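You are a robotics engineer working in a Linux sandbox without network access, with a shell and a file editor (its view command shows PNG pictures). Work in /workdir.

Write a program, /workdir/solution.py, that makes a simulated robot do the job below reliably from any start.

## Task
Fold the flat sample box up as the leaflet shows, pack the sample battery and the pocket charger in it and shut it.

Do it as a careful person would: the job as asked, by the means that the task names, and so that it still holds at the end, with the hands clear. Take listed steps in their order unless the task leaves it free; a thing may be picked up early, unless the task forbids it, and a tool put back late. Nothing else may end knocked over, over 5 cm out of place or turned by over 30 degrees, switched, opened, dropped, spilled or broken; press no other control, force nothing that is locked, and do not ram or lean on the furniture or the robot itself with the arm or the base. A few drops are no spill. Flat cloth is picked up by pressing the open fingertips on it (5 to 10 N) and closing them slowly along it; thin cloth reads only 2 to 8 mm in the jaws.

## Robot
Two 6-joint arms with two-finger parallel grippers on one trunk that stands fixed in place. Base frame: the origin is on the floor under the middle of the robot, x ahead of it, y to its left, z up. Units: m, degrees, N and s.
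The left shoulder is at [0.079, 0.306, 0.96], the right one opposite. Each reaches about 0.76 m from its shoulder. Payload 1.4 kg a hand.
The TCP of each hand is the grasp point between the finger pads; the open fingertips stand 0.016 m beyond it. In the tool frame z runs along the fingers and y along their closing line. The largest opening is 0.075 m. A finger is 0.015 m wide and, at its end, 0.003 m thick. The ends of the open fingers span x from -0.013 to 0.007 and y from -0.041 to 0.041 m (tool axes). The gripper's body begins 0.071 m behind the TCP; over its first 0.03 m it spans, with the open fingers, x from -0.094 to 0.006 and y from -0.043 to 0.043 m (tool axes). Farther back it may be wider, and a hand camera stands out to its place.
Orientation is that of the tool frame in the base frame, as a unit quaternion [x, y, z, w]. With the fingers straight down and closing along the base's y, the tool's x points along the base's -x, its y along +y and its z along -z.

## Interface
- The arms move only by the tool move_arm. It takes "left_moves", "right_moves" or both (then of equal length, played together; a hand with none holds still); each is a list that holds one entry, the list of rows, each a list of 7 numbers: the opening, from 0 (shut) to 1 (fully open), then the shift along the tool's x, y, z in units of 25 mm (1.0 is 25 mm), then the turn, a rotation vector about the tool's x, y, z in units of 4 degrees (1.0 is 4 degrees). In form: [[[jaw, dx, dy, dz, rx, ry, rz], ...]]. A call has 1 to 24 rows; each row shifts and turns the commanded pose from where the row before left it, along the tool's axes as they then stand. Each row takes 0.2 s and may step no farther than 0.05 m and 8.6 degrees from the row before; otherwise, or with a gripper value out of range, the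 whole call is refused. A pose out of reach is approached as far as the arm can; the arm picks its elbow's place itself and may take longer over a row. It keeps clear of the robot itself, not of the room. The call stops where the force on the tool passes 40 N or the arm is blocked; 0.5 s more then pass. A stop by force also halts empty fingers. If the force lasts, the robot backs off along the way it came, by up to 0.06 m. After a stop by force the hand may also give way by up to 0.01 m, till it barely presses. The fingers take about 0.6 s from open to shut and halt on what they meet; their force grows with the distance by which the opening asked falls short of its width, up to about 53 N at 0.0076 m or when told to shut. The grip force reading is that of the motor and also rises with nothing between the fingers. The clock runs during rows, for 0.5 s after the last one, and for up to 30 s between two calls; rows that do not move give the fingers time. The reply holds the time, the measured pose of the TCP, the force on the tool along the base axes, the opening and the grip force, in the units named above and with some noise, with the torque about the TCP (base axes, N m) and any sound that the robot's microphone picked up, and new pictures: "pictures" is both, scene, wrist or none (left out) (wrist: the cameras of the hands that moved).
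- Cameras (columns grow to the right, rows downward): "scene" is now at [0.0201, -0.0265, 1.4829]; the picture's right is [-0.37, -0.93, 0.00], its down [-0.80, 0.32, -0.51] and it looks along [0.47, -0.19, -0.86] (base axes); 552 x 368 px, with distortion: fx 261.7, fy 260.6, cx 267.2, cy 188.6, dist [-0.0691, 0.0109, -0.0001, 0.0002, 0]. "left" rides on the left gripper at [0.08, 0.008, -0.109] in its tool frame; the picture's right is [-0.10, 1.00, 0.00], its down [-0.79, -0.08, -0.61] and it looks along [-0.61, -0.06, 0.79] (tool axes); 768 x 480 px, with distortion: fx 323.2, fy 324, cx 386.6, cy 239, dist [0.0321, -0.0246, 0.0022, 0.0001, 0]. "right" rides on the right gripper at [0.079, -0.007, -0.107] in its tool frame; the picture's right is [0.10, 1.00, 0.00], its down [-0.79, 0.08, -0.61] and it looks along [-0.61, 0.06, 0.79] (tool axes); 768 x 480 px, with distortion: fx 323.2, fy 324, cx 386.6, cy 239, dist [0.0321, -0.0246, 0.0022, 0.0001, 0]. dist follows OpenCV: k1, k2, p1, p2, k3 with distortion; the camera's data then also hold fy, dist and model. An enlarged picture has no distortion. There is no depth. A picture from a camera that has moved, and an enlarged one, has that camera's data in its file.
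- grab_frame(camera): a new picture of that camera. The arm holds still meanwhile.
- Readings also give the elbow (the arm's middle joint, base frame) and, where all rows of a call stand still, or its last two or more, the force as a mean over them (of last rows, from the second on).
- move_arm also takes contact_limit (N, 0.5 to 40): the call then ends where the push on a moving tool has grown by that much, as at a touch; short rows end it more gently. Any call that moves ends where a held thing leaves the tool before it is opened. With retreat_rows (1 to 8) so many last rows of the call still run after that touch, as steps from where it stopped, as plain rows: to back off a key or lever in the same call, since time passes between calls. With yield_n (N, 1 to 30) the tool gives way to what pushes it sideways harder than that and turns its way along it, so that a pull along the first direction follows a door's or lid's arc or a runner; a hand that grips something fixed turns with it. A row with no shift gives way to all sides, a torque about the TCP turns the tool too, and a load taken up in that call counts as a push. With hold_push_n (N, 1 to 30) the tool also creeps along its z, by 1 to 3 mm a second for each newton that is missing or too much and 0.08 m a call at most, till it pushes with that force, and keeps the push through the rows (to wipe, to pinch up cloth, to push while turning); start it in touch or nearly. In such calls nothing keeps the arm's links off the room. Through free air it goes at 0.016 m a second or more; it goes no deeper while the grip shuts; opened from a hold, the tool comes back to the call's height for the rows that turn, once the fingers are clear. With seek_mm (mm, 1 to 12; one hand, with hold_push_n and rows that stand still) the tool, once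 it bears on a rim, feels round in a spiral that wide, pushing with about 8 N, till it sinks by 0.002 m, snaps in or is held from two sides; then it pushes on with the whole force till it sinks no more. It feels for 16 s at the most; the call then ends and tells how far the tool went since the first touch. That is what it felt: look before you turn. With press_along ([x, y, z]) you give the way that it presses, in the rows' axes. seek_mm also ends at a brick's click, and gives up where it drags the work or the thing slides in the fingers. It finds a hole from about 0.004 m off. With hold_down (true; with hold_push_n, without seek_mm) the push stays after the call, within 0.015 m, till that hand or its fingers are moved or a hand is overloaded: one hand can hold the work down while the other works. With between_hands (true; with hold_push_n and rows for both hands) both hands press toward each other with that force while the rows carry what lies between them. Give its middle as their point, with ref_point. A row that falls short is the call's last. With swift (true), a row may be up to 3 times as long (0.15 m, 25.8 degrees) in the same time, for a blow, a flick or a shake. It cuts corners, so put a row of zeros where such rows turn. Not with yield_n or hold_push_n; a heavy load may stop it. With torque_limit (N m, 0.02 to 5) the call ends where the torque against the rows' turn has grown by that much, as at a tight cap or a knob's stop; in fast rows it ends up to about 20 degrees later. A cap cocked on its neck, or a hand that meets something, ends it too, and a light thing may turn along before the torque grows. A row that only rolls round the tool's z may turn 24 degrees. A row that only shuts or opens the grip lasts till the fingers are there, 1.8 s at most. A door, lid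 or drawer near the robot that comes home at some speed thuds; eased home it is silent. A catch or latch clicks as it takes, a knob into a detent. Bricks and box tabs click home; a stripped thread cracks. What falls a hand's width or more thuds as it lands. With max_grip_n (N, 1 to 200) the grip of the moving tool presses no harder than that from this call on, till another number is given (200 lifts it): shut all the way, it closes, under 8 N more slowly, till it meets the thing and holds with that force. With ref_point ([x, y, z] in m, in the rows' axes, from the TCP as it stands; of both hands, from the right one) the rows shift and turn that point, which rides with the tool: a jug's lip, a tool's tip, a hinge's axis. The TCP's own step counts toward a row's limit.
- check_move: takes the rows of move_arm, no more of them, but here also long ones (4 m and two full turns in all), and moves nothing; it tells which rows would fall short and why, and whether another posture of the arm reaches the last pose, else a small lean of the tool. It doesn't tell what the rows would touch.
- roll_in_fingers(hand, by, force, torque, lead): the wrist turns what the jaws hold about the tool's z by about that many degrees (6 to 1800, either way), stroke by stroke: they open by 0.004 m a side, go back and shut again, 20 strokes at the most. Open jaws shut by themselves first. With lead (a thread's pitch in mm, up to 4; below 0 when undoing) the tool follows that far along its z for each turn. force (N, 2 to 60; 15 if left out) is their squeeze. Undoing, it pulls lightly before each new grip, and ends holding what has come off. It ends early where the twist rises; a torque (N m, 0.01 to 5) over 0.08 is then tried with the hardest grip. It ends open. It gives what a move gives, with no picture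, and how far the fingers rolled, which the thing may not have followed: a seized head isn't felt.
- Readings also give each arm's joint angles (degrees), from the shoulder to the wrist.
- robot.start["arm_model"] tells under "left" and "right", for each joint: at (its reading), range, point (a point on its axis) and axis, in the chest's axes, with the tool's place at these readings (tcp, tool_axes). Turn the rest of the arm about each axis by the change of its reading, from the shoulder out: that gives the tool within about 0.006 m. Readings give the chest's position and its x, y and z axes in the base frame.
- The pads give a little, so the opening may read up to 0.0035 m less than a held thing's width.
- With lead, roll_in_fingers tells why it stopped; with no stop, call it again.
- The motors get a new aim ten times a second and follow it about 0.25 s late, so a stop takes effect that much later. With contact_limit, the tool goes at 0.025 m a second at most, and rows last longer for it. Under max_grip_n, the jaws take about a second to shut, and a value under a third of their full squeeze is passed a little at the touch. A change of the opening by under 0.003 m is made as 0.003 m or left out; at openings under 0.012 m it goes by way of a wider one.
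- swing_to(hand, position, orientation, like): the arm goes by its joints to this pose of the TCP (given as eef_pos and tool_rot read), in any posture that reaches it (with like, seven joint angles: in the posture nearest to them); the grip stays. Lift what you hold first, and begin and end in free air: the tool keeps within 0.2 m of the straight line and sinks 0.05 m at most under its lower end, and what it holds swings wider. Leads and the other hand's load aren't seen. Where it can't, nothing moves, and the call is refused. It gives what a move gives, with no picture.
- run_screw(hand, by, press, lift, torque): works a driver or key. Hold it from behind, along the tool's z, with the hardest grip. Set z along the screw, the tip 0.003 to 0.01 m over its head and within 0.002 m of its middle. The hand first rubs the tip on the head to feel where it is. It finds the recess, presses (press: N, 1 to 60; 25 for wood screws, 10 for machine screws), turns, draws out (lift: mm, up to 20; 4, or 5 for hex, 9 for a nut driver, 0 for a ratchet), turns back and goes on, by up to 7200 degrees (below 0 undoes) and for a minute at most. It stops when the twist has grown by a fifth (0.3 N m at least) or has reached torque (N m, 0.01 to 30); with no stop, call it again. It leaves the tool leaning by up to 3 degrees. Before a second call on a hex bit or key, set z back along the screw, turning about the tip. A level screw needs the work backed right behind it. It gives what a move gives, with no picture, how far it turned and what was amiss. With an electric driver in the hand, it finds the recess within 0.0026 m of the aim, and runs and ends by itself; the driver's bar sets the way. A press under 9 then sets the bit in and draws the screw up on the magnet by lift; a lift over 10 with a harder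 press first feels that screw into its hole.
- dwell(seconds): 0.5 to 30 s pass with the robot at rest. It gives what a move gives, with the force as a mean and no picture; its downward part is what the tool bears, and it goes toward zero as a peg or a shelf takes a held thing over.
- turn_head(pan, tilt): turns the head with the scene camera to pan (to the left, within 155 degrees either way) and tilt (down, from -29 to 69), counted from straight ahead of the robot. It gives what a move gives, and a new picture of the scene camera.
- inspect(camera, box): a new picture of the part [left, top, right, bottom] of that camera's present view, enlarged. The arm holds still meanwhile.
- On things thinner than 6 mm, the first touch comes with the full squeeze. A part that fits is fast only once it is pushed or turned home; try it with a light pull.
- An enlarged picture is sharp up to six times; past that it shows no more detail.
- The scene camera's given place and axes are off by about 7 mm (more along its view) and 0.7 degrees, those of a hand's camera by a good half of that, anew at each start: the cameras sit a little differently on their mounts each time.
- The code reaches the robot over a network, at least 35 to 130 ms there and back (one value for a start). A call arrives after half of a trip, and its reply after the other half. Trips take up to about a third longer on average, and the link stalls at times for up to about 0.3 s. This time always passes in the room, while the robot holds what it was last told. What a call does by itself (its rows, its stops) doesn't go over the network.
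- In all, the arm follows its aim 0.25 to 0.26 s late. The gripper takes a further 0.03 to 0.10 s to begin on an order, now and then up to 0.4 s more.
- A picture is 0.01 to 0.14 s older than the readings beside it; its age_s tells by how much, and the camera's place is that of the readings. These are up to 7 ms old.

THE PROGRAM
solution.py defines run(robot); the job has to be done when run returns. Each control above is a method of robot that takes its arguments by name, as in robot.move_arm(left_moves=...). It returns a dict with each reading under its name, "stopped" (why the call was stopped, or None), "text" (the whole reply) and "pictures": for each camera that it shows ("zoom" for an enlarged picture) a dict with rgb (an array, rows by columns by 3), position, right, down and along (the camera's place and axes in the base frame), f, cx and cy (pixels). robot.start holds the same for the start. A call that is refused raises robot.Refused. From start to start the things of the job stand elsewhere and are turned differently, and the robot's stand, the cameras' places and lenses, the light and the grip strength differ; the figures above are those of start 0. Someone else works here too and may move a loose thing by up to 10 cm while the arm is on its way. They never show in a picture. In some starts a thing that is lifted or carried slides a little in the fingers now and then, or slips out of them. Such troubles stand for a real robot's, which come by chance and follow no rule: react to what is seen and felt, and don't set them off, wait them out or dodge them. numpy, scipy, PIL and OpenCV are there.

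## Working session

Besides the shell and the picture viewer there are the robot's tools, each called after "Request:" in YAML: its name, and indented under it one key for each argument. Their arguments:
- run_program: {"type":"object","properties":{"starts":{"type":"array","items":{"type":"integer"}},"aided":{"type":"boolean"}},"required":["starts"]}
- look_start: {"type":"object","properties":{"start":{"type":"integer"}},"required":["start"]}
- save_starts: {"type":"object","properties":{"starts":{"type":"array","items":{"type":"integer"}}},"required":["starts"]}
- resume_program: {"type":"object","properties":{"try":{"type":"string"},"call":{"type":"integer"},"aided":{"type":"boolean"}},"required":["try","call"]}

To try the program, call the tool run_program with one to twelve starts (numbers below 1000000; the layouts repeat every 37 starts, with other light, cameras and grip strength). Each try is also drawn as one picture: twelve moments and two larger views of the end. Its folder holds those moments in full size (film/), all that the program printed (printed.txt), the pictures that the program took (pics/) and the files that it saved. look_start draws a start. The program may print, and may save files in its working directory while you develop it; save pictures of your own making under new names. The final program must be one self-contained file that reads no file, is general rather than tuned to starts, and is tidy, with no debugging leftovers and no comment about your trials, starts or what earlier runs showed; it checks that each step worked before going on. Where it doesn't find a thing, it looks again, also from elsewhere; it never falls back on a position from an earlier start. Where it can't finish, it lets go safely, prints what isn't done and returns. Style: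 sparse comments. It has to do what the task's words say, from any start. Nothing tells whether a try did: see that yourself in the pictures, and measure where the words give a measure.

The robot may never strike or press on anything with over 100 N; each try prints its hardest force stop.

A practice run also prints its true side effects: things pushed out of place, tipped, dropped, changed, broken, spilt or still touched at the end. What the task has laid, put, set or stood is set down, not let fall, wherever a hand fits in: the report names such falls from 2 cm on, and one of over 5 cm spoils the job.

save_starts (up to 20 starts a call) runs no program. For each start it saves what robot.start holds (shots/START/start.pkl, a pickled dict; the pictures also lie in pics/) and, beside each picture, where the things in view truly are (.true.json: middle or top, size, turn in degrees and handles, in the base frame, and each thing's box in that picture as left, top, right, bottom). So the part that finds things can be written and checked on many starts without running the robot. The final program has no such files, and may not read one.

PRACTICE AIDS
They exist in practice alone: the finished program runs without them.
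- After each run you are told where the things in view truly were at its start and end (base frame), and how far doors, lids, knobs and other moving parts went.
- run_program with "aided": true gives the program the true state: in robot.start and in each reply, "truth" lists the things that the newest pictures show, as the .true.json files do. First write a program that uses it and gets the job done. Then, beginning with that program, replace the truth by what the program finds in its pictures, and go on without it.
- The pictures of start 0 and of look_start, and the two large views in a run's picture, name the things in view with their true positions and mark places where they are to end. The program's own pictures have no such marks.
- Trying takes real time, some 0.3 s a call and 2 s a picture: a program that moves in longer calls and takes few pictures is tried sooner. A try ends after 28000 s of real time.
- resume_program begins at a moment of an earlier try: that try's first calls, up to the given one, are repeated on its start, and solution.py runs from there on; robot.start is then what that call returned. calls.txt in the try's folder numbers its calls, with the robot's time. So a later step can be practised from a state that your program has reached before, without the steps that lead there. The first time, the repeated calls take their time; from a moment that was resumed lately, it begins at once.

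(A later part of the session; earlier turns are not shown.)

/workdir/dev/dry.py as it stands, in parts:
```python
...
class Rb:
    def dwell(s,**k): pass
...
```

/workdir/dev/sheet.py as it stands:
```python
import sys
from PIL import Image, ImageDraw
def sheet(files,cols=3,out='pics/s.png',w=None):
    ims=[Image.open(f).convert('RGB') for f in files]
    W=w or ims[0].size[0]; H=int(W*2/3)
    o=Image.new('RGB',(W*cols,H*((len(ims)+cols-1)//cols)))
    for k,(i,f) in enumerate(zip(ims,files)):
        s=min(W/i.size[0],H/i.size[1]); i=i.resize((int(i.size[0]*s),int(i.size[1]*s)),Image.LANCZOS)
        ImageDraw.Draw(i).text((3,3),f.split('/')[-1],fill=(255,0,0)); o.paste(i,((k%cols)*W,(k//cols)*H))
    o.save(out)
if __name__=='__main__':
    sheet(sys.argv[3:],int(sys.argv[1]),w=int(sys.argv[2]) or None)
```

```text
start 232: the program ran to its end; ended at 1306 s after 583 calls; force stops 0; side effects: none; picture: runs/088_start232/film.png
truly, at the start (base frame, m): flat sample box middle [0.365, -0.009, 0.741], turned -34.0 degrees; sample battery middle [0.366, 0.348, 0.748], turned 95.0 degrees; flat sample box inside top [0.366, -0.008, 0.743], turned -34.0 degrees; pocket charger middle [0.393, -0.251, 0.749], turned 75.0 degrees; flat sample box left back ear middle [0.321, 0.132, 0.741], turned to 0.0 degrees (shut 90.0, open 0.0); flat sample box front wall middle [0.311, -0.088, 0.741], turned to -0.0 degrees (shut 90.0, open 0.0); flat sample box wall top middle [0.293, -0.115, 0.741], turned to -0.0 degrees (shut 90.0, open 0.0); flat sample box inner wall middle [0.275, -0.142, 0.741], turned to -0.0 degrees (shut 90.0, open 0.0); flat sample box left side middle [0.269, 0.056, 0.741], turned to -0.0 degrees (shut 90.0, open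 0.0); flat sample box left lid wing middle [0.385, 0.206, 0.741], turned to 0.0 degrees (shut 90.0, open 0.0); flat sample box right front ear middle [0.408, -0.15, 0.741], turned to -0.0 degrees (shut 90.0, open 0.0); flat sample box back wall middle [0.418, 0.07, 0.741], turned to -0.0 degrees (shut 90.0, open 0.0); flat sample box left front ear middle [0.217, -0.021, 0.741], turned to -0.0 degrees (shut 90.0, open 0.0); flat sample box right side middle [0.461, -0.074, 0.741], turned to -0.0 degrees (shut 90.0, open 0.0); flat sample box lid middle [0.469, 0.145, 0.741], turned to -0.0 degrees (shut 90.0, open 0.0); flat sample box right back ear middle [0.512, 0.003, 0.741], turned to 0.0 degrees (shut 90.0, open 0.0)
truly, at the end (base frame, m): flat sample box middle [0.401, -0.042, 0.741], turned -1.0 degrees; sample battery middle [0.366, -0.039, 0.751], turned 180.0 degrees
truly, parts that move: flat sample box left back ear turns from 90 (shut) to 0 (open) degrees: 0 at the start, -4.2 to 151.1 on the way, 89.4 at the end; flat sample box front wall turns from 90 (shut) to 0 (open) degrees: -0 at the start, -0 to 90.8 on the way, 89.6 at the end; flat sample box wall top turns from 90 (shut) to 0 (open) degrees: -0 at the start, -0 to 97 on the way, 81.4 at the end; flat sample box inner wall turns from 90 (shut) to 0 (open) degrees: -0 at the start, -0 to 98.4 on the way, 97.8 at the end; flat sample box left side turns from 90 (shut) to 0 (open) degrees: -0 at the start, -0 to 136.7 on the way, 89.3 at the end; flat sample box left lid wing turns from 90 (shut) to 0 (open) degrees: 0 at the start, 0 to 150.3 on the way, 89.1 at the end; flat sample box right front ear turns from 90 (shut) to 0 (open) degrees: -0 at the start, -2.3 to 150.7 on the way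, 89.6 at the end; flat sample box back wall turns from 90 (shut) to 0 (open) degrees: -0 at the start, -0.4 to 90.4 on the way, 87.8 at the end
Hitch: injected drop
Hitch: injected drop
The box is folded, packed and shut.
END box 0.401 -0.042 -1 err(4,1,0.4) S+~90 S-~90 FE+~90 FE-~90 fr~90 top~81 in~98 BE+~88 BE-~93 bk~88 lid~92 flap~87 W+~91 W-~89 583 calls

start 233: the program ran to its end; ended at 1419 s after 709 calls; force stops 0; side effects: none; picture: runs/088_start233/film.png
truly, at the start (base frame, m): flat sample box middle [0.477, -0.061, 0.741], turned -6.0 degrees; sample battery middle [0.59, 0.262, 0.748], turned 86.0 degrees; flat sample box inside top [0.477, -0.059, 0.743], turned -6.0 degrees; pocket charger middle [0.574, -0.478, 0.749], turned 84.0 degrees; flat sample box left lid wing middle [0.393, 0.138, 0.741], turned to 0.0 degrees (shut 90.0, open 0.0); flat sample box lid flap middle [0.504, 0.21, 0.741], turned to -0.0 degrees (shut 90.0, open 0.0); flat sample box inner wall middle [0.461, -0.22, 0.741], turned to -0.0 degrees (shut 90.0, open 0.0); flat sample box left front ear middle [0.352, -0.142, 0.741], turned to -0.0 degrees (shut 90.0, open 0.0); flat sample box wall top middle [0.464, -0.189, 0.741], turned to -0.0 degrees (shut 90.0, open 0.0)
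truly, at the end (base frame, m): flat sample box middle [0.543, -0.648, 0.741], turned -46.0 degrees; sample battery middle [0.578, -0.673, 0.751], turned -47.0 degrees; flat sample box inside top [0.545, -0.647, 0.743], turned -46.0 degrees; pocket charger middle [0.579, -0.718, 0.765], turned -179.0 degrees; flat sample box left side middle [0.484, -0.585, 0.771], turned to 89.7 degrees (shut 90.0, open 0.0); flat sample box wall top middle [0.498, -0.692, 0.8], turned to 82.4 degrees (shut 90.0, open 0.0); flat sample box left back ear middle [0.55, -0.563, 0.771], turned to 89.3 degrees (shut 90.0, open 0.0); flat sample box front wall middle [0.495, -0.694, 0.771], turned to 89.6 degrees (shut 90.0, open 0.0); flat sample box inner wall middle [0.5, -0.689, 0.772], turned to 96.9 degrees (shut 90.0, open 0.0); flat sample box left lid wing middle [0.605, -0.476, 0.814], turned to 89.4 degrees (shut 90.0, open 0.0); flat sample box back wall middle [0.612, -0.583, 0.751], turned to 18.7 degrees (shut 90.0, open 0.0); flat sample box right back ear middle [0.629, -0.646, 0.771], turned to 89.6 degrees (shut 90.0, open 0.0); flat sample box lid middle [0.668, -0.529, 0.795], turned to 15.6 degrees (shut 90.0, open 0.0); flat sample box right side middle [0.604, -0.711, 0.771], turned to 88.8 degrees (shut 90.0, open 0.0)
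truly, parts that move: flat sample box left lid wing turns from 90 (shut) to 0 (open) degrees: 0 at the start, 0 to 150.7 on the way, 89.4 at the end; flat sample box lid flap turns from 90 (shut) to 0 (open) degrees: -0 at the start, -15.3 to 105.2 on the way, 61.4 at the end; flat sample box inner wall turns from 90 (shut) to 0 (open) degrees: -0 at the start, -0 to 97.4 on the way, 96.9 at the end; flat sample box left front ear turns from 90 (shut) to 0 (open) degrees: -0 at the start, -2.3 to 150.9 on the way, 89.6 at the end; flat sample box wall top turns from 90 (shut) to 0 (open) degrees: -0 at the start, -0 to 97 on the way, 82.4 at the end; flat sample box lid turns from 90 (shut) to 0 (open) degrees: -0 at the start, -0 to 37.4 on the way, 15.6 at the end; flat sample box left back ear turns from 90 (shut) to 0 (open) degrees: 0 at the start, -2.3 to 150.6 on the way, 89.3 at the end; flat sample box back wall turns from 90 (shut) to 0 (open) degrees: -0 at the start, -1 to 76.6 on the way, 18.7 at the end
Hitch: injected drop
Hitch: injected drop
Hitch: the charger is not in the hand
Hitch: the charger has moved
Hitch: the box has moved
Hitch: the box has moved
Not done: packing the charger, tucking the flap in, shutting the lid.
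END box 0.543 -0.648 -46 err(18,10,3.1) S+=89 S-=90 FE+~90 FE-=90 fr=90 top=82 in=97 BE+=90 BE-=89 bk=19(est 23) lid=16 flap~63 W+~90 W-=89 709 calls
```

```bash
cd /workdir && cut -c1-170 runs/088_start224/log.txt | head -30; head -20 runs/088_start224/calls.txt | tr '\n' ';'; W=600 dev/pc 088_start224 3 4 5 6 7 8 9
```

```text
[15 18s] agreement -0.98
[17 18s] agreement -0.01
[21 21s] agreement 0.00
[25 25s] agreement -0.00
[29 30s] agreement -0.98
[33 34s] agreement -0.98
[33 34s] HITCH ('the box is not to be seen',) see:1077 < survey:1129 < attempt:2054
[33 34s] see box 0.420 -0.002 -11 err(-2,7,1.2)  19s
[45 46s] agreement -0.98
[47 46s] agreement 0.00
[51 49s] agreement -0.00
[55 53s] agreement -0.02
[59 58s] agreement -0.98
[63 62s] agreement -0.98
[63 62s] HITCH ('the box is not to be seen',) see:1077 < survey:1129 < attempt:2054
[63 62s] see box 0.420 -0.002 -11 err(-2,9,1.2)  21s
[75 74s] agreement -0.98
[77 74s] agreement -0.00
[81 78s] agreement -0.00
[85 81s] agreement -0.05
[89 86s] agreement -0.98
[93 90s] agreement -0.98
[93 90s] HITCH ('the box is not to be seen',) see:1077 < survey:1129 < attempt:2054
[93 90s] see box 0.420 -0.002 -11 err(-0,6,1.2)  17s
[95 92s] END 91s real {'swing_to': 3, 'move_arm': 23, 'turn_head': 24, 'inspect': 15, 'grab_frame': 7}
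1 1.3 s swing_to;2 2.0 s swing_to;3 4.6 s move_arm;4 7.0 s move_arm;5 8.0 s turn_head;6 8.1 s inspect;7 9.7 s turn_head;8 9.7 s inspect;9 11.6 s turn_head;10 11.7 s inspect;11 14.1 s move_arm;12 14.1 s grab_frame;13 16.6 s move_arm;14 17.9 s turn_head;15 17.9 s inspect;16 18.1 s inspect;17 18.2 s inspect;18 20.0 s turn_head;19 20.0 s inspect;20 21.4 s turn_head;['006_scene.png', '007_zoom.png', '008_scene.png', '009_zoom.png', '010_scene.png']
```

View /workdir/pics/s.png

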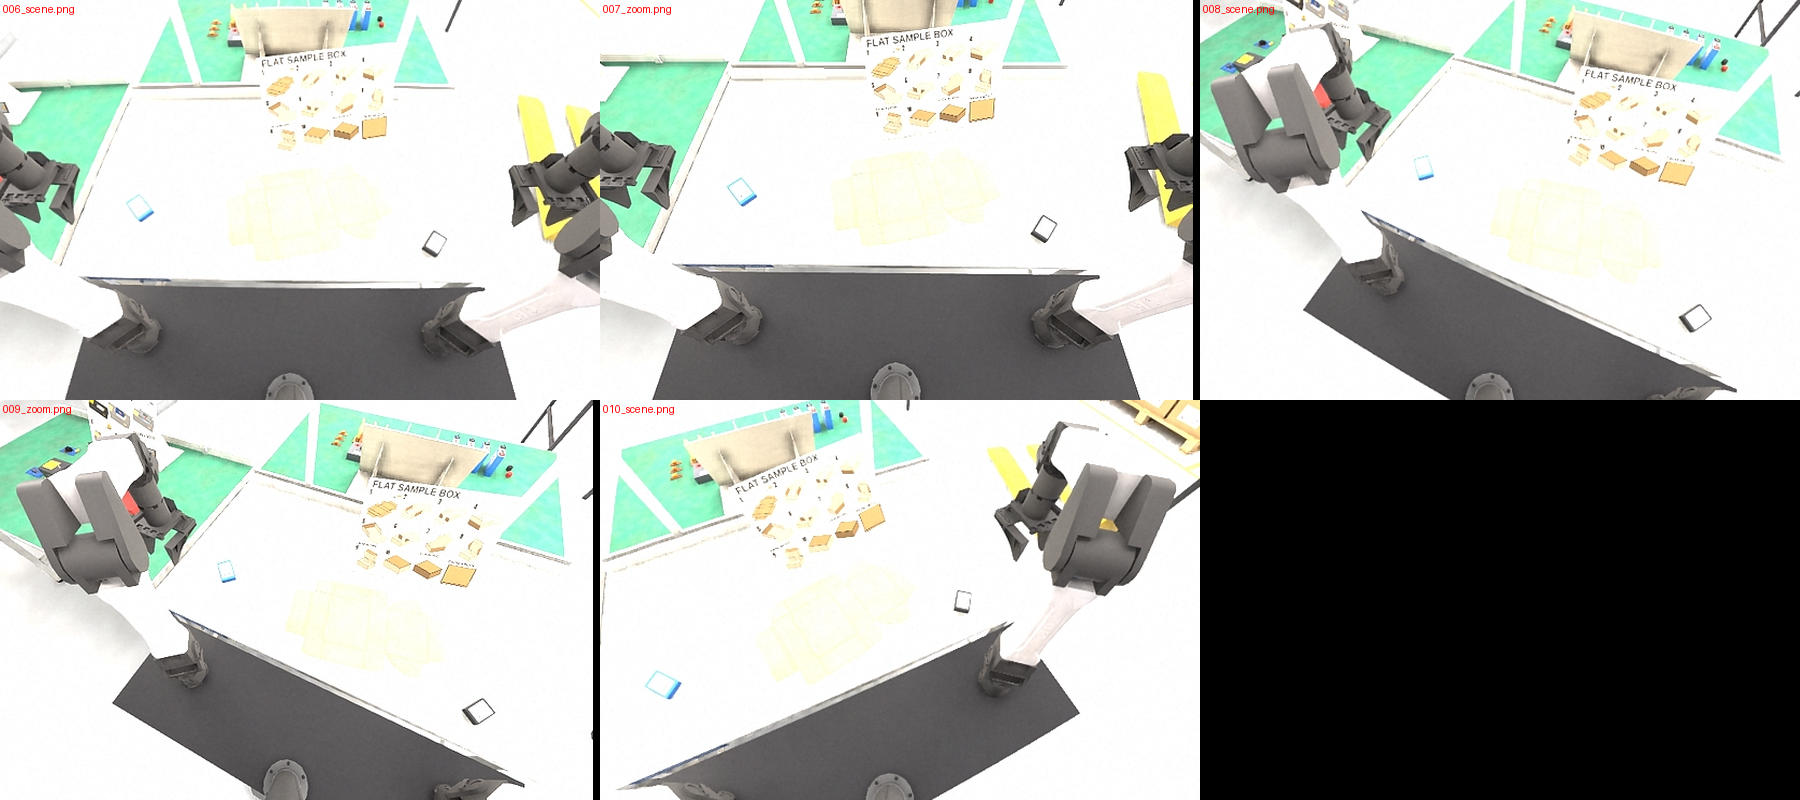

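```bash
cd /workdir && ls shots | tr '\n' ' '; ls runs/088_start224/pics | head -8; cat > dev/expo.py <<'E'
import glob,re,os,sys,json
import numpy as np
from PIL import Image
seen={}
for d in sorted(glob.glob('runs/*_start*')):
    n=int(d.split('start')[1]); f=sorted(glob.glob(d+'/pics/*'))
    if n not in seen and len(open(d+'/calls.txt').readline().split())>0 and open(d+'/calls.txt').readline().split()[0]=='1' and f: seen[n]=d+'/pics'
for d in glob.glob('shots/*'):
    if os.path.basename(d).isdigit(): seen[int(os.path.basename(d))]=d+'/pics'
rows=[]
for n,d in seen.items():
    r=[n]
    for cam in ('scene','left','right'):
        f=sorted(glob.glob(d+f'/*_{cam}.png'))
        if not f: r+=[-1,-1]; continue
        a=np.array(Image.open(f[0]).convert('RGB')).astype(float)
        r+=[np.percentile(a.mean(2),75),(a.min(2)>248).mean()]
    rows.append(r)
rows.sort(key=lambda r:(-r[2],-r[1]))
print(len(rows))
for r in rows[:14]+rows[-8:]: print(r[0],' '.join(f'{x:6.2f}' for x in r[1:]))
R=np.array(rows)
for k in (1,3,5): print(np.percentile(R[R[:,k]>0,k],[0,2,10,50,90,98,100]), [int(x) for x in R[np.argsort(-R[:,k+1])[:5],0]], np.sort(-R[:,k+1])[:5].round(2))
E
python3 dev/expo.py
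```

```text
0 1 10 11 12 13 14 15 16 17 18 19 2 3 37 38 39 4 40 41 42 43 44 45 46 47 48 49 5 50 51 52 53 54 55 56 6 7 8 9 000_left.json
000_left.png
000_right.json
000_right.png
000_scene.json
000_scene.png
006_scene.json
006_scene.png
105
224 254.67   0.42 214.33   0.01 211.33   0.00
55 225.33   0.11 189.67   0.00 211.33   0.01
29 223.33   0.10 199.33   0.01 205.00   0.04
165 230.00   0.09 205.00   0.00 214.33   0.00
174 204.33   0.08 188.67   0.00 187.00   0.00
152 217.00   0.07 216.00   0.02 203.33   0.00
41 221.67   0.07 180.67   0.00 158.67   0.00
133 218.67   0.07 193.00   0.00 223.67   0.01
87 199.33   0.06 198.67   0.00 229.00   0.04
27 209.67   0.05 195.00   0.00 218.67   0.02
13 218.33   0.05 228.67   0.01 225.67   0.03
4 225.00   0.05 207.67   0.00 214.33   0.01
130 202.00   0.05 201.00   0.01 214.33   0.02
8 208.00   0.05 207.33   0.01 240.00   0.15
150 176.00   0.00 156.33   0.00 209.00   0.00
26 173.33   0.00 170.00   0.00 179.00   0.00
153 166.33   0.00 183.67   0.00 196.67   0.00
40 166.33   0.00 149.67   0.00 185.33   0.00
83 164.67   0.00 206.33   0.00 196.33   0.00
49 161.33   0.00 206.00   0.01 207.33   0.01
93 160.00   0.00 165.67   0.00 161.33   0.00
121 157.00   0.00 215.67   0.01 186.67   0.00
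[157.         161.6        175.6        195.66666667 217.2
 225.30666667 254.66666667] [224, 55, 29, 165, 174] [-0.42 -0.11 -0.1  -0.09 -0.08]
[149.66666667 156.02666667 167.33333333 193.66666667 211.53333333
 227.81333333 242.33333333] [5, 135, 9, 152, 76] [-0.07 -0.04 -0.02 -0.02 -0.02]
[158.66666667 169.01333333 181.33333333 206.66666667 228.6
 236.94666667 242.33333333] [157, 8, 148, 39, 135] [-0.18 -0.15 -0.13 -0.12 -0.05]
```

```bash
cd /workdir && ls runs/088_start224/pics/*.png | xargs -n1 basename | head -22 | tr '\n' ' '; python3 - <<'E'
import sys; sys.path.insert(0,'dev')
from sheet import sheet
d='runs/088_start224/pics/'
import glob
fs=[d+'000_scene.png',d+'000_left.png',d+'000_right.png']+sorted(glob.glob(d+'01[3-8]*.png'))[:3]
print(fs); sheet(fs,3,w=600)
from PIL import Image; import numpy as np
for f in fs:
    a=np.array(Image.open(f).convert('RGB')); print(f,a.shape,np.percentile(a.reshape(-1,3),[10,50,75],axis=0).astype(int).tolist())
E
```

```text
000_left.png 000_right.png 000_scene.png 006_scene.png 007_zoom.png 008_scene.png 009_zoom.png 010_scene.png 011_zoom.png 013_left.png 015_scene.png 016_zoom.png 017_zoom.png 018_zoom.png 019_scene.png 020_zoom.png 021_scene.png 022_zoom.png 023_scene.png 024_zoom.png 025_scene.png 026_zoom.png ['runs/088_start224/pics/000_scene.png', 'runs/088_start224/pics/000_left.png', 'runs/088_start224/pics/000_right.png', 'runs/088_start224/pics/013_left.png', 'runs/088_start224/pics/015_scene.png', 'runs/088_start224/pics/016_zoom.png']
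runs/088_start224/pics/000_scene.png (368, 552, 3) [[77, 75, 75], [251, 251, 219], [255, 255, 255]]
runs/088_start224/pics/000_left.png (480, 768, 3) [[39, 40, 42], [206, 198, 165], [217, 216, 218]]
runs/088_start224/pics/000_right.png (480, 768, 3) [[42, 37, 36], [216, 185, 175], [230, 208, 199]]
runs/088_start224/pics/013_left.png (480, 768, 3) [[41, 42, 44], [214, 215, 217], [222, 226, 228]]
runs/088_start224/pics/015_scene.png (368, 552, 3) [[90, 87, 88], [254, 254, 251], [255, 255, 255]]
runs/088_start224/pics/016_zoom.png (372, 552, 3) [[225, 213, 191], [255, 255, 253], [255, 255, 255]]xargs: basename: terminated by signal 13
```

View /workdir/pics/s.png

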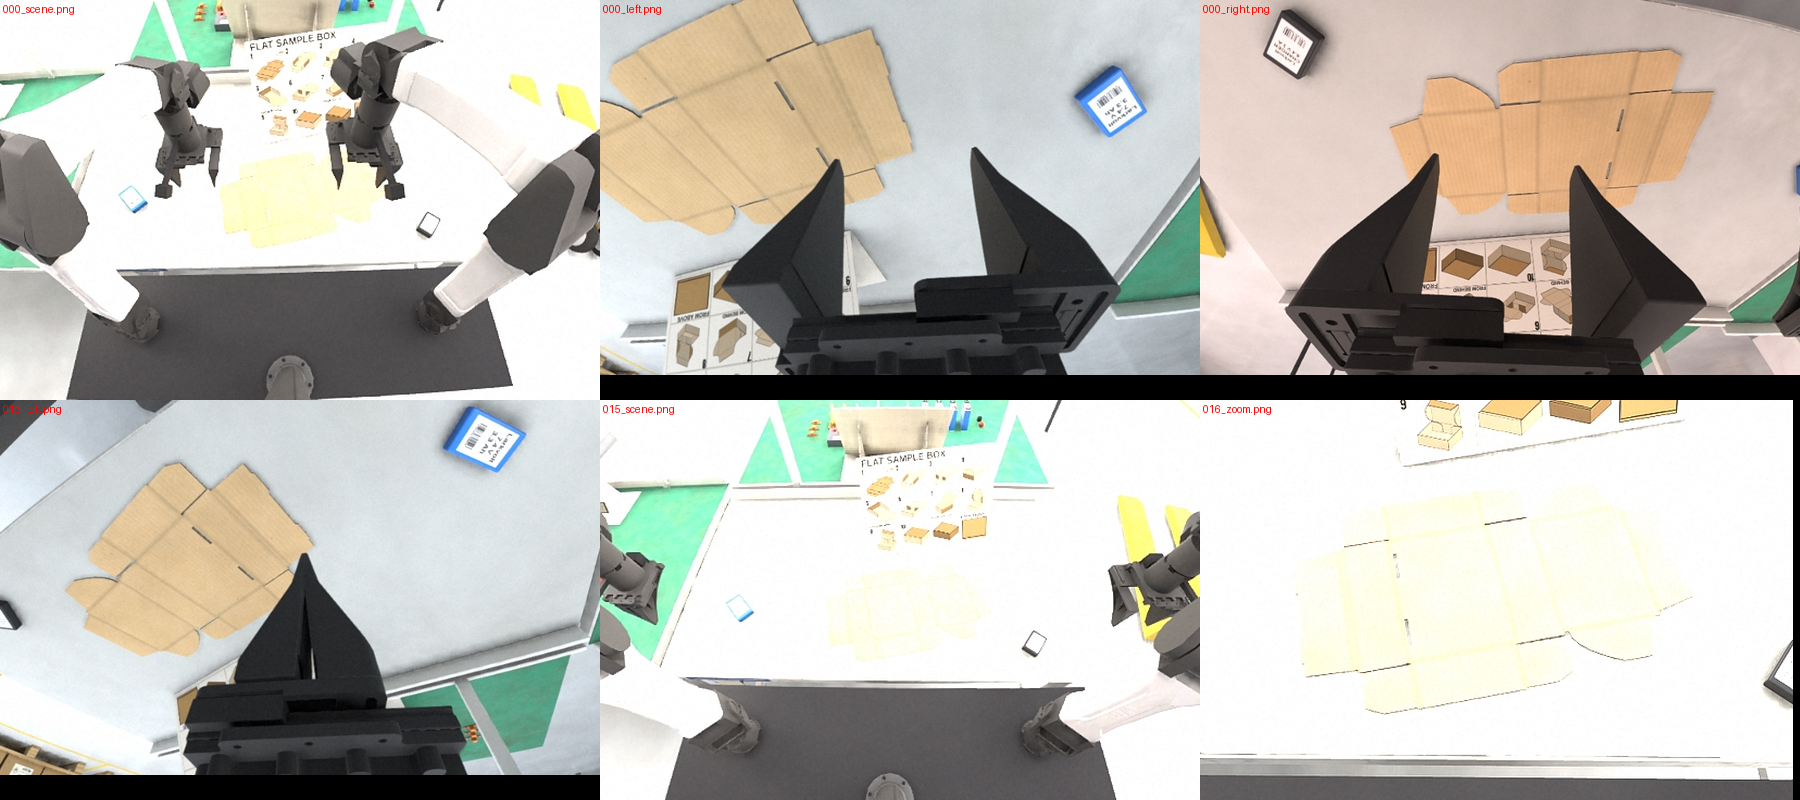

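```bash
cd /workdir && cat > solution.py <<'E'
import numpy as np
def run(robot):
    def tell(name, p):
        a = p['rgb'].astype(float)
        print(name, 'mean', a.mean().round(), 'p10/50/75', np.percentile(a.mean(2), [10, 50, 75]).round(), 'clipped', (a.min(2) > 248).mean().round(2))
    tell('start', robot.start['pictures']['scene'])
    for pan, tilt in ((0, 60), (0, 60), (0, 50), (0, 50), (0, 40), (0, 40), (0, 30), (0, 69), (0, 60)):
        r = robot.turn_head(pan=pan, tilt=tilt); tell(f'{pan} {tilt}', r['pictures']['scene'])
        if tilt == 40:
            robot.dwell(seconds=3); tell('  later', robot.grab_frame(camera='scene')['pictures']['scene'])
E
```

```text
(no output)
```

Request:
run_program:
  starts: [224,165]

```text
start 224: the program ran to its end; ended at 18 s after 13 calls; force stops 0; side effects: none; picture: runs/089_start224/film.png
truly, at the start (base frame, m): flat sample box middle [0.42, 0.002, 0.741], turned -169.0 degrees; sample battery middle [0.42, 0.459, 0.748], turned -46.0 degrees; flat sample box inside top [0.42, 0.001, 0.743], turned -169.0 degrees; pocket charger middle [0.31, -0.4, 0.749], turned -129.0 degrees; flat sample box inner wall middle [0.388, 0.159, 0.741], turned to -0.0 degrees (shut 90.0, open 0.0); flat sample box wall top middle [0.395, 0.128, 0.741], turned to -0.0 degrees (shut 90.0, open 0.0); flat sample box front wall middle [0.401, 0.096, 0.741], turned to -0.0 degrees (shut 90.0, open 0.0); flat sample box right front ear middle [0.288, 0.071, 0.741], turned to -0.0 degrees (shut 90.0, open 0.0); flat sample box right back ear middle [0.325, -0.111, 0.741], turned to 0.0 degrees (shut 90.0, open 0.0); flat sample box right lid wing middle [0.356, -0.204, 0.741], turned to 0.0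 degrees (shut 90.0, open 0.0); flat sample box left front ear middle [0.515, 0.116, 0.741], turned to -0.0 degrees (shut 90.0, open 0.0); flat sample box right side middle [0.306, -0.02, 0.741], turned to -0.0 degrees (shut 90.0, open 0.0); flat sample box back wall middle [0.439, -0.092, 0.741], turned to -0.0 degrees (shut 90.0, open 0.0); flat sample box lid middle [0.456, -0.18, 0.741], turned to -0.0 degrees (shut 90.0, open 0.0); flat sample box left side middle [0.533, 0.025, 0.741], turned to -0.0 degrees (shut 90.0, open 0.0); flat sample box lid flap middle [0.473, -0.264, 0.741], turned to -0.0 degrees (shut 90.0, open 0.0)
truly, at the end (base frame, m): flat sample box middle [0.42, 0.002, 0.741], turned -169.0 degrees; sample battery middle [0.42, 0.459, 0.748], turned -46.0 degrees; flat sample box inside top [0.42, 0.001, 0.743], turned -169.0 degrees; pocket charger middle [0.31, -0.4, 0.749], turned -129.0 degrees; flat sample box inner wall middle [0.388, 0.159, 0.741], turned to -0.0 degrees (shut 90.0, open 0.0); flat sample box wall top middle [0.395, 0.128, 0.741], turned to -0.0 degrees (shut 90.0, open 0.0); flat sample box front wall middle [0.401, 0.096, 0.741], turned to -0.0 degrees (shut 90.0, open 0.0); flat sample box right front ear middle [0.288, 0.071, 0.741], turned to -0.0 degrees (shut 90.0, open 0.0); flat sample box right back ear middle [0.325, -0.111, 0.741], turned to 0.0 degrees (shut 90.0, open 0.0); flat sample box right lid wing middle [0.356, -0.204, 0.741], turned to 0.0 degrees (shut 90.0, open 0.0); flat sample box left front ear middle [0.515, 0.116, 0.741], turned to -0.0 degrees (shut 90.0, open 0.0); flat sample box right side middle [0.306, -0.02, 0.741], turned to -0.0 degrees (shut 90.0, open 0.0); flat sample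 box back wall middle [0.439, -0.092, 0.741], turned to -0.0 degrees (shut 90.0, open 0.0); flat sample box lid middle [0.456, -0.18, 0.741], turned to -0.0 degrees (shut 90.0, open 0.0); flat sample box left side middle [0.533, 0.025, 0.741], turned to -0.0 degrees (shut 90.0, open 0.0); flat sample box lid flap middle [0.473, -0.264, 0.741], turned to -0.0 degrees (shut 90.0, open 0.0)
truly, parts that move: flat sample box inner wall turns from 90 (shut) to 0 (open) degrees: -0 at the start, -0 to -0 on the way, -0 at the end; flat sample box wall top turns from 90 (shut) to 0 (open) degrees: -0 at the start, -0 to -0 on the way, -0 at the end; flat sample box front wall turns from 90 (shut) to 0 (open) degrees: -0 at the start, -0 to -0 on the way, -0 at the end; flat sample box right front ear turns from 90 (shut) to 0 (open) degrees: -0 at the start, -0 to -0 on the way, -0 at the end; flat sample box right back ear turns from 90 (shut) to 0 (open) degrees: 0 at the start, 0 to 0 on the way, 0 at the end; flat sample box right lid wing turns from 90 (shut) to 0 (open) degrees: 0 at the start, 0 to 0 on the way, 0 at the end; flat sample box left front ear turns from 90 (shut) to 0 (open) degrees: -0 at the start, -0 to -0 on the way, -0 at the end; flat sample box right side turns from 90 (shut) to 0 (open) degrees: -0 at the start, -0 to -0 on the way, -0 at the end
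start mean 188.0 p10/50/75 [ 76. 239. 255.] clipped 0.42
0 60 mean 191.0 p10/50/75 [ 77. 240. 255.] clipped 0.43
0 60 mean 191.0 p10/50/75 [ 77. 240. 255.] clipped 0.43
0 50 mean 209.0 p10/50/75 [ 82. 253. 255.] clipped 0.53
0 50 mean 209.0 p10/50/75 [ 82. 253. 255.] clipped 0.53
0 40 mean 214.0 p10/50/75 [100. 252. 255.] clipped 0.51
  later mean 214.0 p10/50/75 [100. 252. 255.] clipped 0.51
0 40 mean 214.0 p10/50/75 [100. 252. 255.] clipped 0.51
  later mean 214.0 p10/50/75 [100. 252. 255.] clipped 0.51
0 30 mean 212.0 p10/50/75 [111. 245. 255.] clipped 0.45
0 69 mean 190.0 p10/50/75 [ 76. 242. 255.] clipped 0.44
0 60 mean 191.0 p10/50/75 [ 77. 240. 255.] clipped 0.43

start 165: the program ran to its end; ended at 19 s after 13 calls; force stops 0; side effects: none; picture: runs/089_start165/film.png
truly, at the start (base frame, m): flat sample box middle [0.475, -0.108, 0.741], turned -2.0 degrees; sample battery middle [0.578, 0.344, 0.748], turned 70.0 degrees; flat sample box inside top [0.476, -0.106, 0.743], turned -2.0 degrees; pocket charger middle [0.712, -0.331, 0.749], turned -13.0 degrees; flat sample box left front ear middle [0.357, -0.197, 0.741], turned to -0.0 degrees (shut 90.0, open 0.0); flat sample box inner wall middle [0.47, -0.268, 0.741], turned to -0.0 degrees (shut 90.0, open 0.0); flat sample box lid flap middle [0.484, 0.164, 0.741], turned to -0.0 degrees (shut 90.0, open 0.0); flat sample box wall top middle [0.471, -0.236, 0.741], turned to -0.0 degrees (shut 90.0, open 0.0)
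truly, at the end (base frame, m): flat sample box middle [0.475, -0.108, 0.741], turned -2.0 degrees; sample battery middle [0.578, 0.344, 0.748], turned 70.0 degrees; flat sample box inside top [0.476, -0.106, 0.743], turned -2.0 degrees; pocket charger middle [0.712, -0.331, 0.749], turned -13.0 degrees; flat sample box left front ear middle [0.357, -0.197, 0.741], turned to -0.0 degrees (shut 90.0, open 0.0); flat sample box inner wall middle [0.47, -0.268, 0.741], turned to -0.0 degrees (shut 90.0, open 0.0); flat sample box lid flap middle [0.484, 0.164, 0.741], turned to -0.0 degrees (shut 90.0, open 0.0); flat sample box wall top middle [0.471, -0.236, 0.741], turned to -0.0 degrees (shut 90.0, open 0.0)
truly, parts that move: flat sample box left front ear turns from 90 (shut) to 0 (open) degrees: -0 at the start, -0 to -0 on the way, -0 at the end; flat sample box inner wall turns from 90 (shut) to 0 (open) degrees: -0 at the start, -0 to -0 on the way, -0 at the end; flat sample box lid flap turns from 90 (shut) to 0 (open) degrees: -0 at the start, -0 to -0 on the way, -0 at the end; flat sample box wall top turns from 90 (shut) to 0 (open) degrees: -0 at the start, -0 to -0 on the way, -0 at the end
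start mean 171.0 p10/50/75 [ 52. 191. 230.] clipped 0.09
0 60 mean 159.0 p10/50/75 [ 49. 172. 223.] clipped 0.09
0 60 mean 159.0 p10/50/75 [ 49. 172. 223.] clipped 0.09
0 50 mean 179.0 p10/50/75 [ 71. 200. 231.] clipped 0.09
0 50 mean 179.0 p10/50/75 [ 71. 200. 231.] clipped 0.09
0 40 mean 186.0 p10/50/75 [110. 203. 229.] clipped 0.08
  later mean 186.0 p10/50/75 [110. 203. 228.] clipped 0.08
0 40 mean 186.0 p10/50/75 [110. 203. 228.] clipped 0.08
  later mean 186.0 p10/50/75 [110. 203. 228.] clipped 0.08
0 30 mean 176.0 p10/50/75 [102. 185. 217.] clipped 0.07
0 69 mean 154.0 p10/50/75 [ 48. 168. 219.] clipped 0.07
0 60 mean 158.0 p10/50/75 [ 49. 170. 221.] clipped 0.09
```

Request:
save_starts:
  starts: [370,371,372,373,374,375,376,377,378,379,380,381,382,383,384,385,386,387,388,389]

```text
shots/370: start.pkl, pics/000_scene.true.json, pics/000_right.true.json, pics/000_left.true.json
shots/371: start.pkl, pics/000_scene.true.json, pics/000_right.true.json, pics/000_left.true.json
shots/372: start.pkl, pics/000_scene.true.json, pics/000_right.true.json, pics/000_left.true.json
shots/373: start.pkl, pics/000_scene.true.json, pics/000_right.true.json, pics/000_left.true.json
shots/374: start.pkl, pics/000_scene.true.json, pics/000_right.true.json, pics/000_left.true.json
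shots/375: start.pkl, pics/000_scene.true.json, pics/000_right.true.json, pics/000_left.true.json
shots/376: start.pkl, pics/000_scene.true.json, pics/000_right.true.json, pics/000_left.true.json
shots/377: start.pkl, pics/000_scene.true.json, pics/000_right.true.json, pics/000_left.true.json
shots/378: start.pkl, pics/000_scene.true.json, pics/000_right.true.json, pics/000_left.true.json
shots/379: start.pkl, pics/000_scene.true.json, pics/000_right.true.json, pics/000_left.true.json
shots/380: start.pkl, pics/000_scene.true.json, pics/000_right.true.json, pics/000_left.true.json
shots/381: start.pkl, pics/000_scene.true.json, pics/000_right.true.json, pics/000_left.true.json
shots/382: start.pkl, pics/000_scene.true.json, pics/000_right.true.json, pics/000_left.true.json
shots/383: start.pkl, pics/000_scene.true.json, pics/000_right.true.json, pics/000_left.true.json
shots/384: start.pkl, pics/000_scene.true.json, pics/000_right.true.json, pics/000_left.true.json
shots/385: start.pkl, pics/000_scene.true.json, pics/000_right.true.json, pics/000_left.true.json
shots/386: start.pkl, pics/000_scene.true.json, pics/000_right.true.json, pics/000_left.true.json
shots/387: start.pkl, pics/000_scene.true.json, pics/000_right.true.json, pics/000_left.true.json
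shots/388: start.pkl, pics/000_scene.true.json, pics/000_right.true.json, pics/000_left.true.json
shots/389: start.pkl, pics/000_scene.true.json, pics/000_right.true.json, pics/000_left.true.json
```

Request:
save_starts:
  starts: [390,391,392,393,394,395,396,397,398,399,407,408,409,410,411,412,413,414,415,416]

```text
shots/390: start.pkl, pics/000_scene.true.json, pics/000_right.true.json, pics/000_left.true.json
shots/391: start.pkl, pics/000_scene.true.json, pics/000_right.true.json, pics/000_left.true.json
shots/392: start.pkl, pics/000_scene.true.json, pics/000_right.true.json, pics/000_left.true.json
shots/393: start.pkl, pics/000_scene.true.json, pics/000_right.true.json, pics/000_left.true.json
shots/394: start.pkl, pics/000_scene.true.json, pics/000_right.true.json, pics/000_left.true.json
shots/395: start.pkl, pics/000_scene.true.json, pics/000_right.true.json, pics/000_left.true.json
shots/396: start.pkl, pics/000_scene.true.json, pics/000_right.true.json, pics/000_left.true.json
shots/397: start.pkl, pics/000_scene.true.json, pics/000_right.true.json, pics/000_left.true.json
shots/398: start.pkl, pics/000_scene.true.json, pics/000_right.true.json, pics/000_left.true.json
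shots/399: start.pkl, pics/000_scene.true.json, pics/000_right.true.json, pics/000_left.true.json
shots/407: start.pkl, pics/000_scene.true.json, pics/000_right.true.json, pics/000_left.true.json
shots/408: start.pkl, pics/000_scene.true.json, pics/000_right.true.json, pics/000_left.true.json
shots/409: start.pkl, pics/000_scene.true.json, pics/000_right.true.json, pics/000_left.true.json
shots/410: start.pkl, pics/000_scene.true.json, pics/000_right.true.json, pics/000_left.true.json
shots/411: start.pkl, pics/000_scene.true.json, pics/000_right.true.json, pics/000_left.true.json
shots/412: start.pkl, pics/000_scene.true.json, pics/000_right.true.json, pics/000_left.true.json
shots/413: start.pkl, pics/000_scene.true.json, pics/000_right.true.json, pics/000_left.true.json
shots/414: start.pkl, pics/000_scene.true.json, pics/000_right.true.json, pics/000_left.true.json
shots/415: start.pkl, pics/000_scene.true.json, pics/000_right.true.json, pics/000_left.true.json
shots/416: start.pkl, pics/000_scene.true.json, pics/000_right.true.json, pics/000_left.true.json
```

Request:
save_starts:
  starts: [417,418,419,420,421,422,423,424,425,426,427,428,429,430,431,432,433,434,435,436]

```text
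shots/417: start.pkl, pics/000_scene.true.json, pics/000_right.true.json, pics/000_left.true.json
shots/418: start.pkl, pics/000_scene.true.json, pics/000_right.true.json, pics/000_left.true.json
shots/419: start.pkl, pics/000_scene.true.json, pics/000_right.true.json, pics/000_left.true.json
shots/420: start.pkl, pics/000_scene.true.json, pics/000_right.true.json, pics/000_left.true.json
shots/421: start.pkl, pics/000_scene.true.json, pics/000_right.true.json, pics/000_left.true.json
shots/422: start.pkl, pics/000_scene.true.json, pics/000_right.true.json, pics/000_left.true.json
shots/423: start.pkl, pics/000_scene.true.json, pics/000_right.true.json, pics/000_left.true.json
shots/424: start.pkl, pics/000_scene.true.json, pics/000_right.true.json, pics/000_left.true.json
shots/425: start.pkl, pics/000_scene.true.json, pics/000_right.true.json, pics/000_left.true.json
shots/426: start.pkl, pics/000_scene.true.json, pics/000_right.true.json, pics/000_left.true.json
shots/427: start.pkl, pics/000_scene.true.json, pics/000_right.true.json, pics/000_left.true.json
shots/428: start.pkl, pics/000_scene.true.json, pics/000_right.true.json, pics/000_left.true.json
shots/429: start.pkl, pics/000_scene.true.json, pics/000_right.true.json, pics/000_left.true.json
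shots/430: start.pkl, pics/000_scene.true.json, pics/000_right.true.json, pics/000_left.true.json
shots/431: start.pkl, pics/000_scene.true.json, pics/000_right.true.json, pics/000_left.true.json
shots/432: start.pkl, pics/000_scene.true.json, pics/000_right.true.json, pics/000_left.true.json
shots/433: start.pkl, pics/000_scene.true.json, pics/000_right.true.json, pics/000_left.true.json
shots/434: start.pkl, pics/000_scene.true.json, pics/000_right.true.json, pics/000_left.true.json
shots/435: start.pkl, pics/000_scene.true.json, pics/000_right.true.json, pics/000_left.true.json
shots/436: start.pkl, pics/000_scene.true.json, pics/000_right.true.json, pics/000_left.true.json
```

Request:
save_starts:
  starts: [444,445,446,447,448,449,450,451,452,453,454,455,456,457,458,459,460,461,462,463]

```text
shots/444: start.pkl, pics/000_scene.true.json, pics/000_right.true.json, pics/000_left.true.json
shots/445: start.pkl, pics/000_scene.true.json, pics/000_right.true.json, pics/000_left.true.json
shots/446: start.pkl, pics/000_scene.true.json, pics/000_right.true.json, pics/000_left.true.json
shots/447: start.pkl, pics/000_scene.true.json, pics/000_right.true.json, pics/000_left.true.json
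shots/448: start.pkl, pics/000_scene.true.json, pics/000_right.true.json, pics/000_left.true.json
shots/449: start.pkl, pics/000_scene.true.json, pics/000_right.true.json, pics/000_left.true.json
shots/450: start.pkl, pics/000_scene.true.json, pics/000_right.true.json, pics/000_left.true.json
shots/451: start.pkl, pics/000_scene.true.json, pics/000_right.true.json, pics/000_left.true.json
shots/452: start.pkl, pics/000_scene.true.json, pics/000_right.true.json, pics/000_left.true.json
shots/453: start.pkl, pics/000_scene.true.json, pics/000_right.true.json, pics/000_left.true.json
shots/454: start.pkl, pics/000_scene.true.json, pics/000_right.true.json, pics/000_left.true.json
shots/455: start.pkl, pics/000_scene.true.json, pics/000_right.true.json, pics/000_left.true.json
shots/456: start.pkl, pics/000_scene.true.json, pics/000_right.true.json, pics/000_left.true.json
shots/457: start.pkl, pics/000_scene.true.json, pics/000_right.true.json, pics/000_left.true.json
shots/458: start.pkl, pics/000_scene.true.json, pics/000_right.true.json, pics/000_left.true.json
shots/459: start.pkl, pics/000_scene.true.json, pics/000_right.true.json, pics/000_left.true.json
shots/460: start.pkl, pics/000_scene.true.json, pics/000_right.true.json, pics/000_left.true.json
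shots/461: start.pkl, pics/000_scene.true.json, pics/000_right.true.json, pics/000_left.true.json
shots/462: start.pkl, pics/000_scene.true.json, pics/000_right.true.json, pics/000_left.true.json
shots/463: start.pkl, pics/000_scene.true.json, pics/000_right.true.json, pics/000_left.true.json
```

Request:
save_starts:
  starts: [464,465,466,467,468,469,470,471,472,473,481,482,483,484,485,486,487,488,489,490]

```text
shots/464: start.pkl, pics/000_scene.true.json, pics/000_right.true.json, pics/000_left.true.json
shots/465: start.pkl, pics/000_scene.true.json, pics/000_right.true.json, pics/000_left.true.json
shots/466: start.pkl, pics/000_scene.true.json, pics/000_right.true.json, pics/000_left.true.json
shots/467: start.pkl, pics/000_scene.true.json, pics/000_right.true.json, pics/000_left.true.json
shots/468: start.pkl, pics/000_scene.true.json, pics/000_right.true.json, pics/000_left.true.json
shots/469: start.pkl, pics/000_scene.true.json, pics/000_right.true.json, pics/000_left.true.json
shots/470: start.pkl, pics/000_scene.true.json, pics/000_right.true.json, pics/000_left.true.json
shots/471: start.pkl, pics/000_scene.true.json, pics/000_right.true.json, pics/000_left.true.json
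shots/472: start.pkl, pics/000_scene.true.json, pics/000_right.true.json, pics/000_left.true.json
shots/473: start.pkl, pics/000_scene.true.json, pics/000_right.true.json, pics/000_left.true.json
shots/481: start.pkl, pics/000_scene.true.json, pics/000_right.true.json, pics/000_left.true.json
shots/482: start.pkl, pics/000_scene.true.json, pics/000_right.true.json, pics/000_left.true.json
shots/483: start.pkl, pics/000_scene.true.json, pics/000_right.true.json, pics/000_left.true.json
shots/484: start.pkl, pics/000_scene.true.json, pics/000_right.true.json, pics/000_left.true.json
shots/485: start.pkl, pics/000_scene.true.json, pics/000_right.true.json, pics/000_left.true.json
shots/486: start.pkl, pics/000_scene.true.json, pics/000_right.true.json, pics/000_left.true.json
shots/487: start.pkl, pics/000_scene.true.json, pics/000_right.true.json, pics/000_left.true.json
shots/488: start.pkl, pics/000_scene.true.json, pics/000_right.true.json, pics/000_left.true.json
shots/489: start.pkl, pics/000_scene.true.json, pics/000_right.true.json, pics/000_left.true.json
shots/490: start.pkl, pics/000_scene.true.json, pics/000_right.true.json, pics/000_left.true.json
```

Request:
save_starts:
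  starts: [491,492,493,494,495,496,497,498,499,500,501,502,503,504,505,506,507,508,509,510]

```text
shots/491: start.pkl, pics/000_scene.true.json, pics/000_right.true.json, pics/000_left.true.json
shots/492: start.pkl, pics/000_scene.true.json, pics/000_right.true.json, pics/000_left.true.json
shots/493: start.pkl, pics/000_scene.true.json, pics/000_right.true.json, pics/000_left.true.json
shots/494: start.pkl, pics/000_scene.true.json, pics/000_right.true.json, pics/000_left.true.json
shots/495: start.pkl, pics/000_scene.true.json, pics/000_right.true.json, pics/000_left.true.json
shots/496: start.pkl, pics/000_scene.true.json, pics/000_right.true.json, pics/000_left.true.json
shots/497: start.pkl, pics/000_scene.true.json, pics/000_right.true.json, pics/000_left.true.json
shots/498: start.pkl, pics/000_scene.true.json, pics/000_right.true.json, pics/000_left.true.json
shots/499: start.pkl, pics/000_scene.true.json, pics/000_right.true.json, pics/000_left.true.json
shots/500: start.pkl, pics/000_scene.true.json, pics/000_right.true.json, pics/000_left.true.json
shots/501: start.pkl, pics/000_scene.true.json, pics/000_right.true.json, pics/000_left.true.json
shots/502: start.pkl, pics/000_scene.true.json, pics/000_right.true.json, pics/000_left.true.json
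shots/503: start.pkl, pics/000_scene.true.json, pics/000_right.true.json, pics/000_left.true.json
shots/504: start.pkl, pics/000_scene.true.json, pics/000_right.true.json, pics/000_left.true.json
shots/505: start.pkl, pics/000_scene.true.json, pics/000_right.true.json, pics/000_left.true.json
shots/506: start.pkl, pics/000_scene.true.json, pics/000_right.true.json, pics/000_left.true.json
shots/507: start.pkl, pics/000_scene.true.json, pics/000_right.true.json, pics/000_left.true.json
shots/508: start.pkl, pics/000_scene.true.json, pics/000_right.true.json, pics/000_left.true.json
shots/509: start.pkl, pics/000_scene.true.json, pics/000_right.true.json, pics/000_left.true.json
shots/510: start.pkl, pics/000_scene.true.json, pics/000_right.true.json, pics/000_left.true.json
```

```bash
cd /workdir && python3 dev/expo.py
```

```text
225
224 254.67   0.42 214.33   0.01 211.33   0.00
487 242.33   0.16 194.33   0.00 187.00   0.00
55 225.33   0.11 189.67   0.00 211.33   0.01
29 223.33   0.10 199.33   0.01 205.00   0.04
165 230.00   0.09 205.00   0.00 214.33   0.00
174 204.33   0.08 188.67   0.00 187.00   0.00
398 233.00   0.07 189.33   0.00 231.00   0.02
410 221.00   0.07 206.33   0.01 227.00   0.01
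457 218.67   0.07 183.33   0.00 186.00   0.00
152 217.00   0.07 216.00   0.02 203.33   0.00
41 221.67   0.07 180.67   0.00 158.67   0.00
133 218.67   0.07 193.00   0.00 223.67   0.01
445 222.33   0.07 209.33   0.01 194.33   0.00
87 199.33   0.06 198.67   0.00 229.00   0.04
49 161.33   0.00 206.00   0.01 207.33   0.01
391 161.00   0.00 173.67   0.00 191.00   0.00
93 160.00   0.00 165.67   0.00 161.33   0.00
121 157.00   0.00 215.67   0.01 186.67   0.00
384 157.00   0.00 170.67   0.00 207.33   0.00
413 152.67   0.00 190.33   0.00 201.00   0.00
422 144.00   0.00 202.33   0.00 211.67   0.01
385 142.33   0.00 193.00   0.00 192.67   0.00
[142.33333333 158.44       174.13333333 195.33333333 214.66666667
 225.17333333 254.66666667] [224, 487, 55, 29, 165] [-0.42 -0.16 -0.11 -0.1  -0.09]
[149.66666667 156.81333333 170.26666667 194.66666667 213.6
 233.2        248.66666667] [375, 419, 510, 473, 5] [-0.22 -0.09 -0.09 -0.08 -0.07]
[158.66666667 170.10666667 181.46666667 205.33333333 227.53333333
 240.68       249.66666667] [157, 8, 148, 430, 39] [-0.18 -0.15 -0.13 -0.13 -0.12]
```

```bash
cd /workdir && python3 - <<'E'
import sys; sys.path.insert(0,'dev')
from sheet import sheet
fs=[f'shots/{n}/pics/000_{c}.png' for n,c in ((487,'scene'),(398,'scene'),(385,'scene'),(422,'scene'),(375,'left'),(419,'left'),(430,'right'),(510,'left'))]
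sheet(fs,4,w=420)
from PIL import Image; import numpy as np
a=np.array(Image.open('runs/088_start224/pics/016_zoom.png').convert('RGB'))
for name,(x,y) in dict(card1=(200,190),card2=(130,200),card3=(340,160),card4=(400,160),table1=(60,100),table2=(400,300),table3=(100,300)).items():
    w=a[y-6:y+6,x-6:x+6].reshape(-1,3); print(name,w.mean(0).round(1),w.std(0).round(1))
E
```

```text
card1 [254.3 254.4 234.1] [1.  0.9 2.5]
card2 [254.5 254.5 238. ] [0.8 0.8 8.1]
card3 [254.3 254.3 240.7] [0.9 0.9 2.3]
card4 [254.5 254.6 244.3] [0.8 0.7 2.7]
table1 [254.5 254.5 254.6] [1.  0.8 0.8]
table2 [254.3 254.4 254.3] [0.9 0.9 1. ]
table3 [254.4 254.5 254.5] [1.  0.9 1. ]
```

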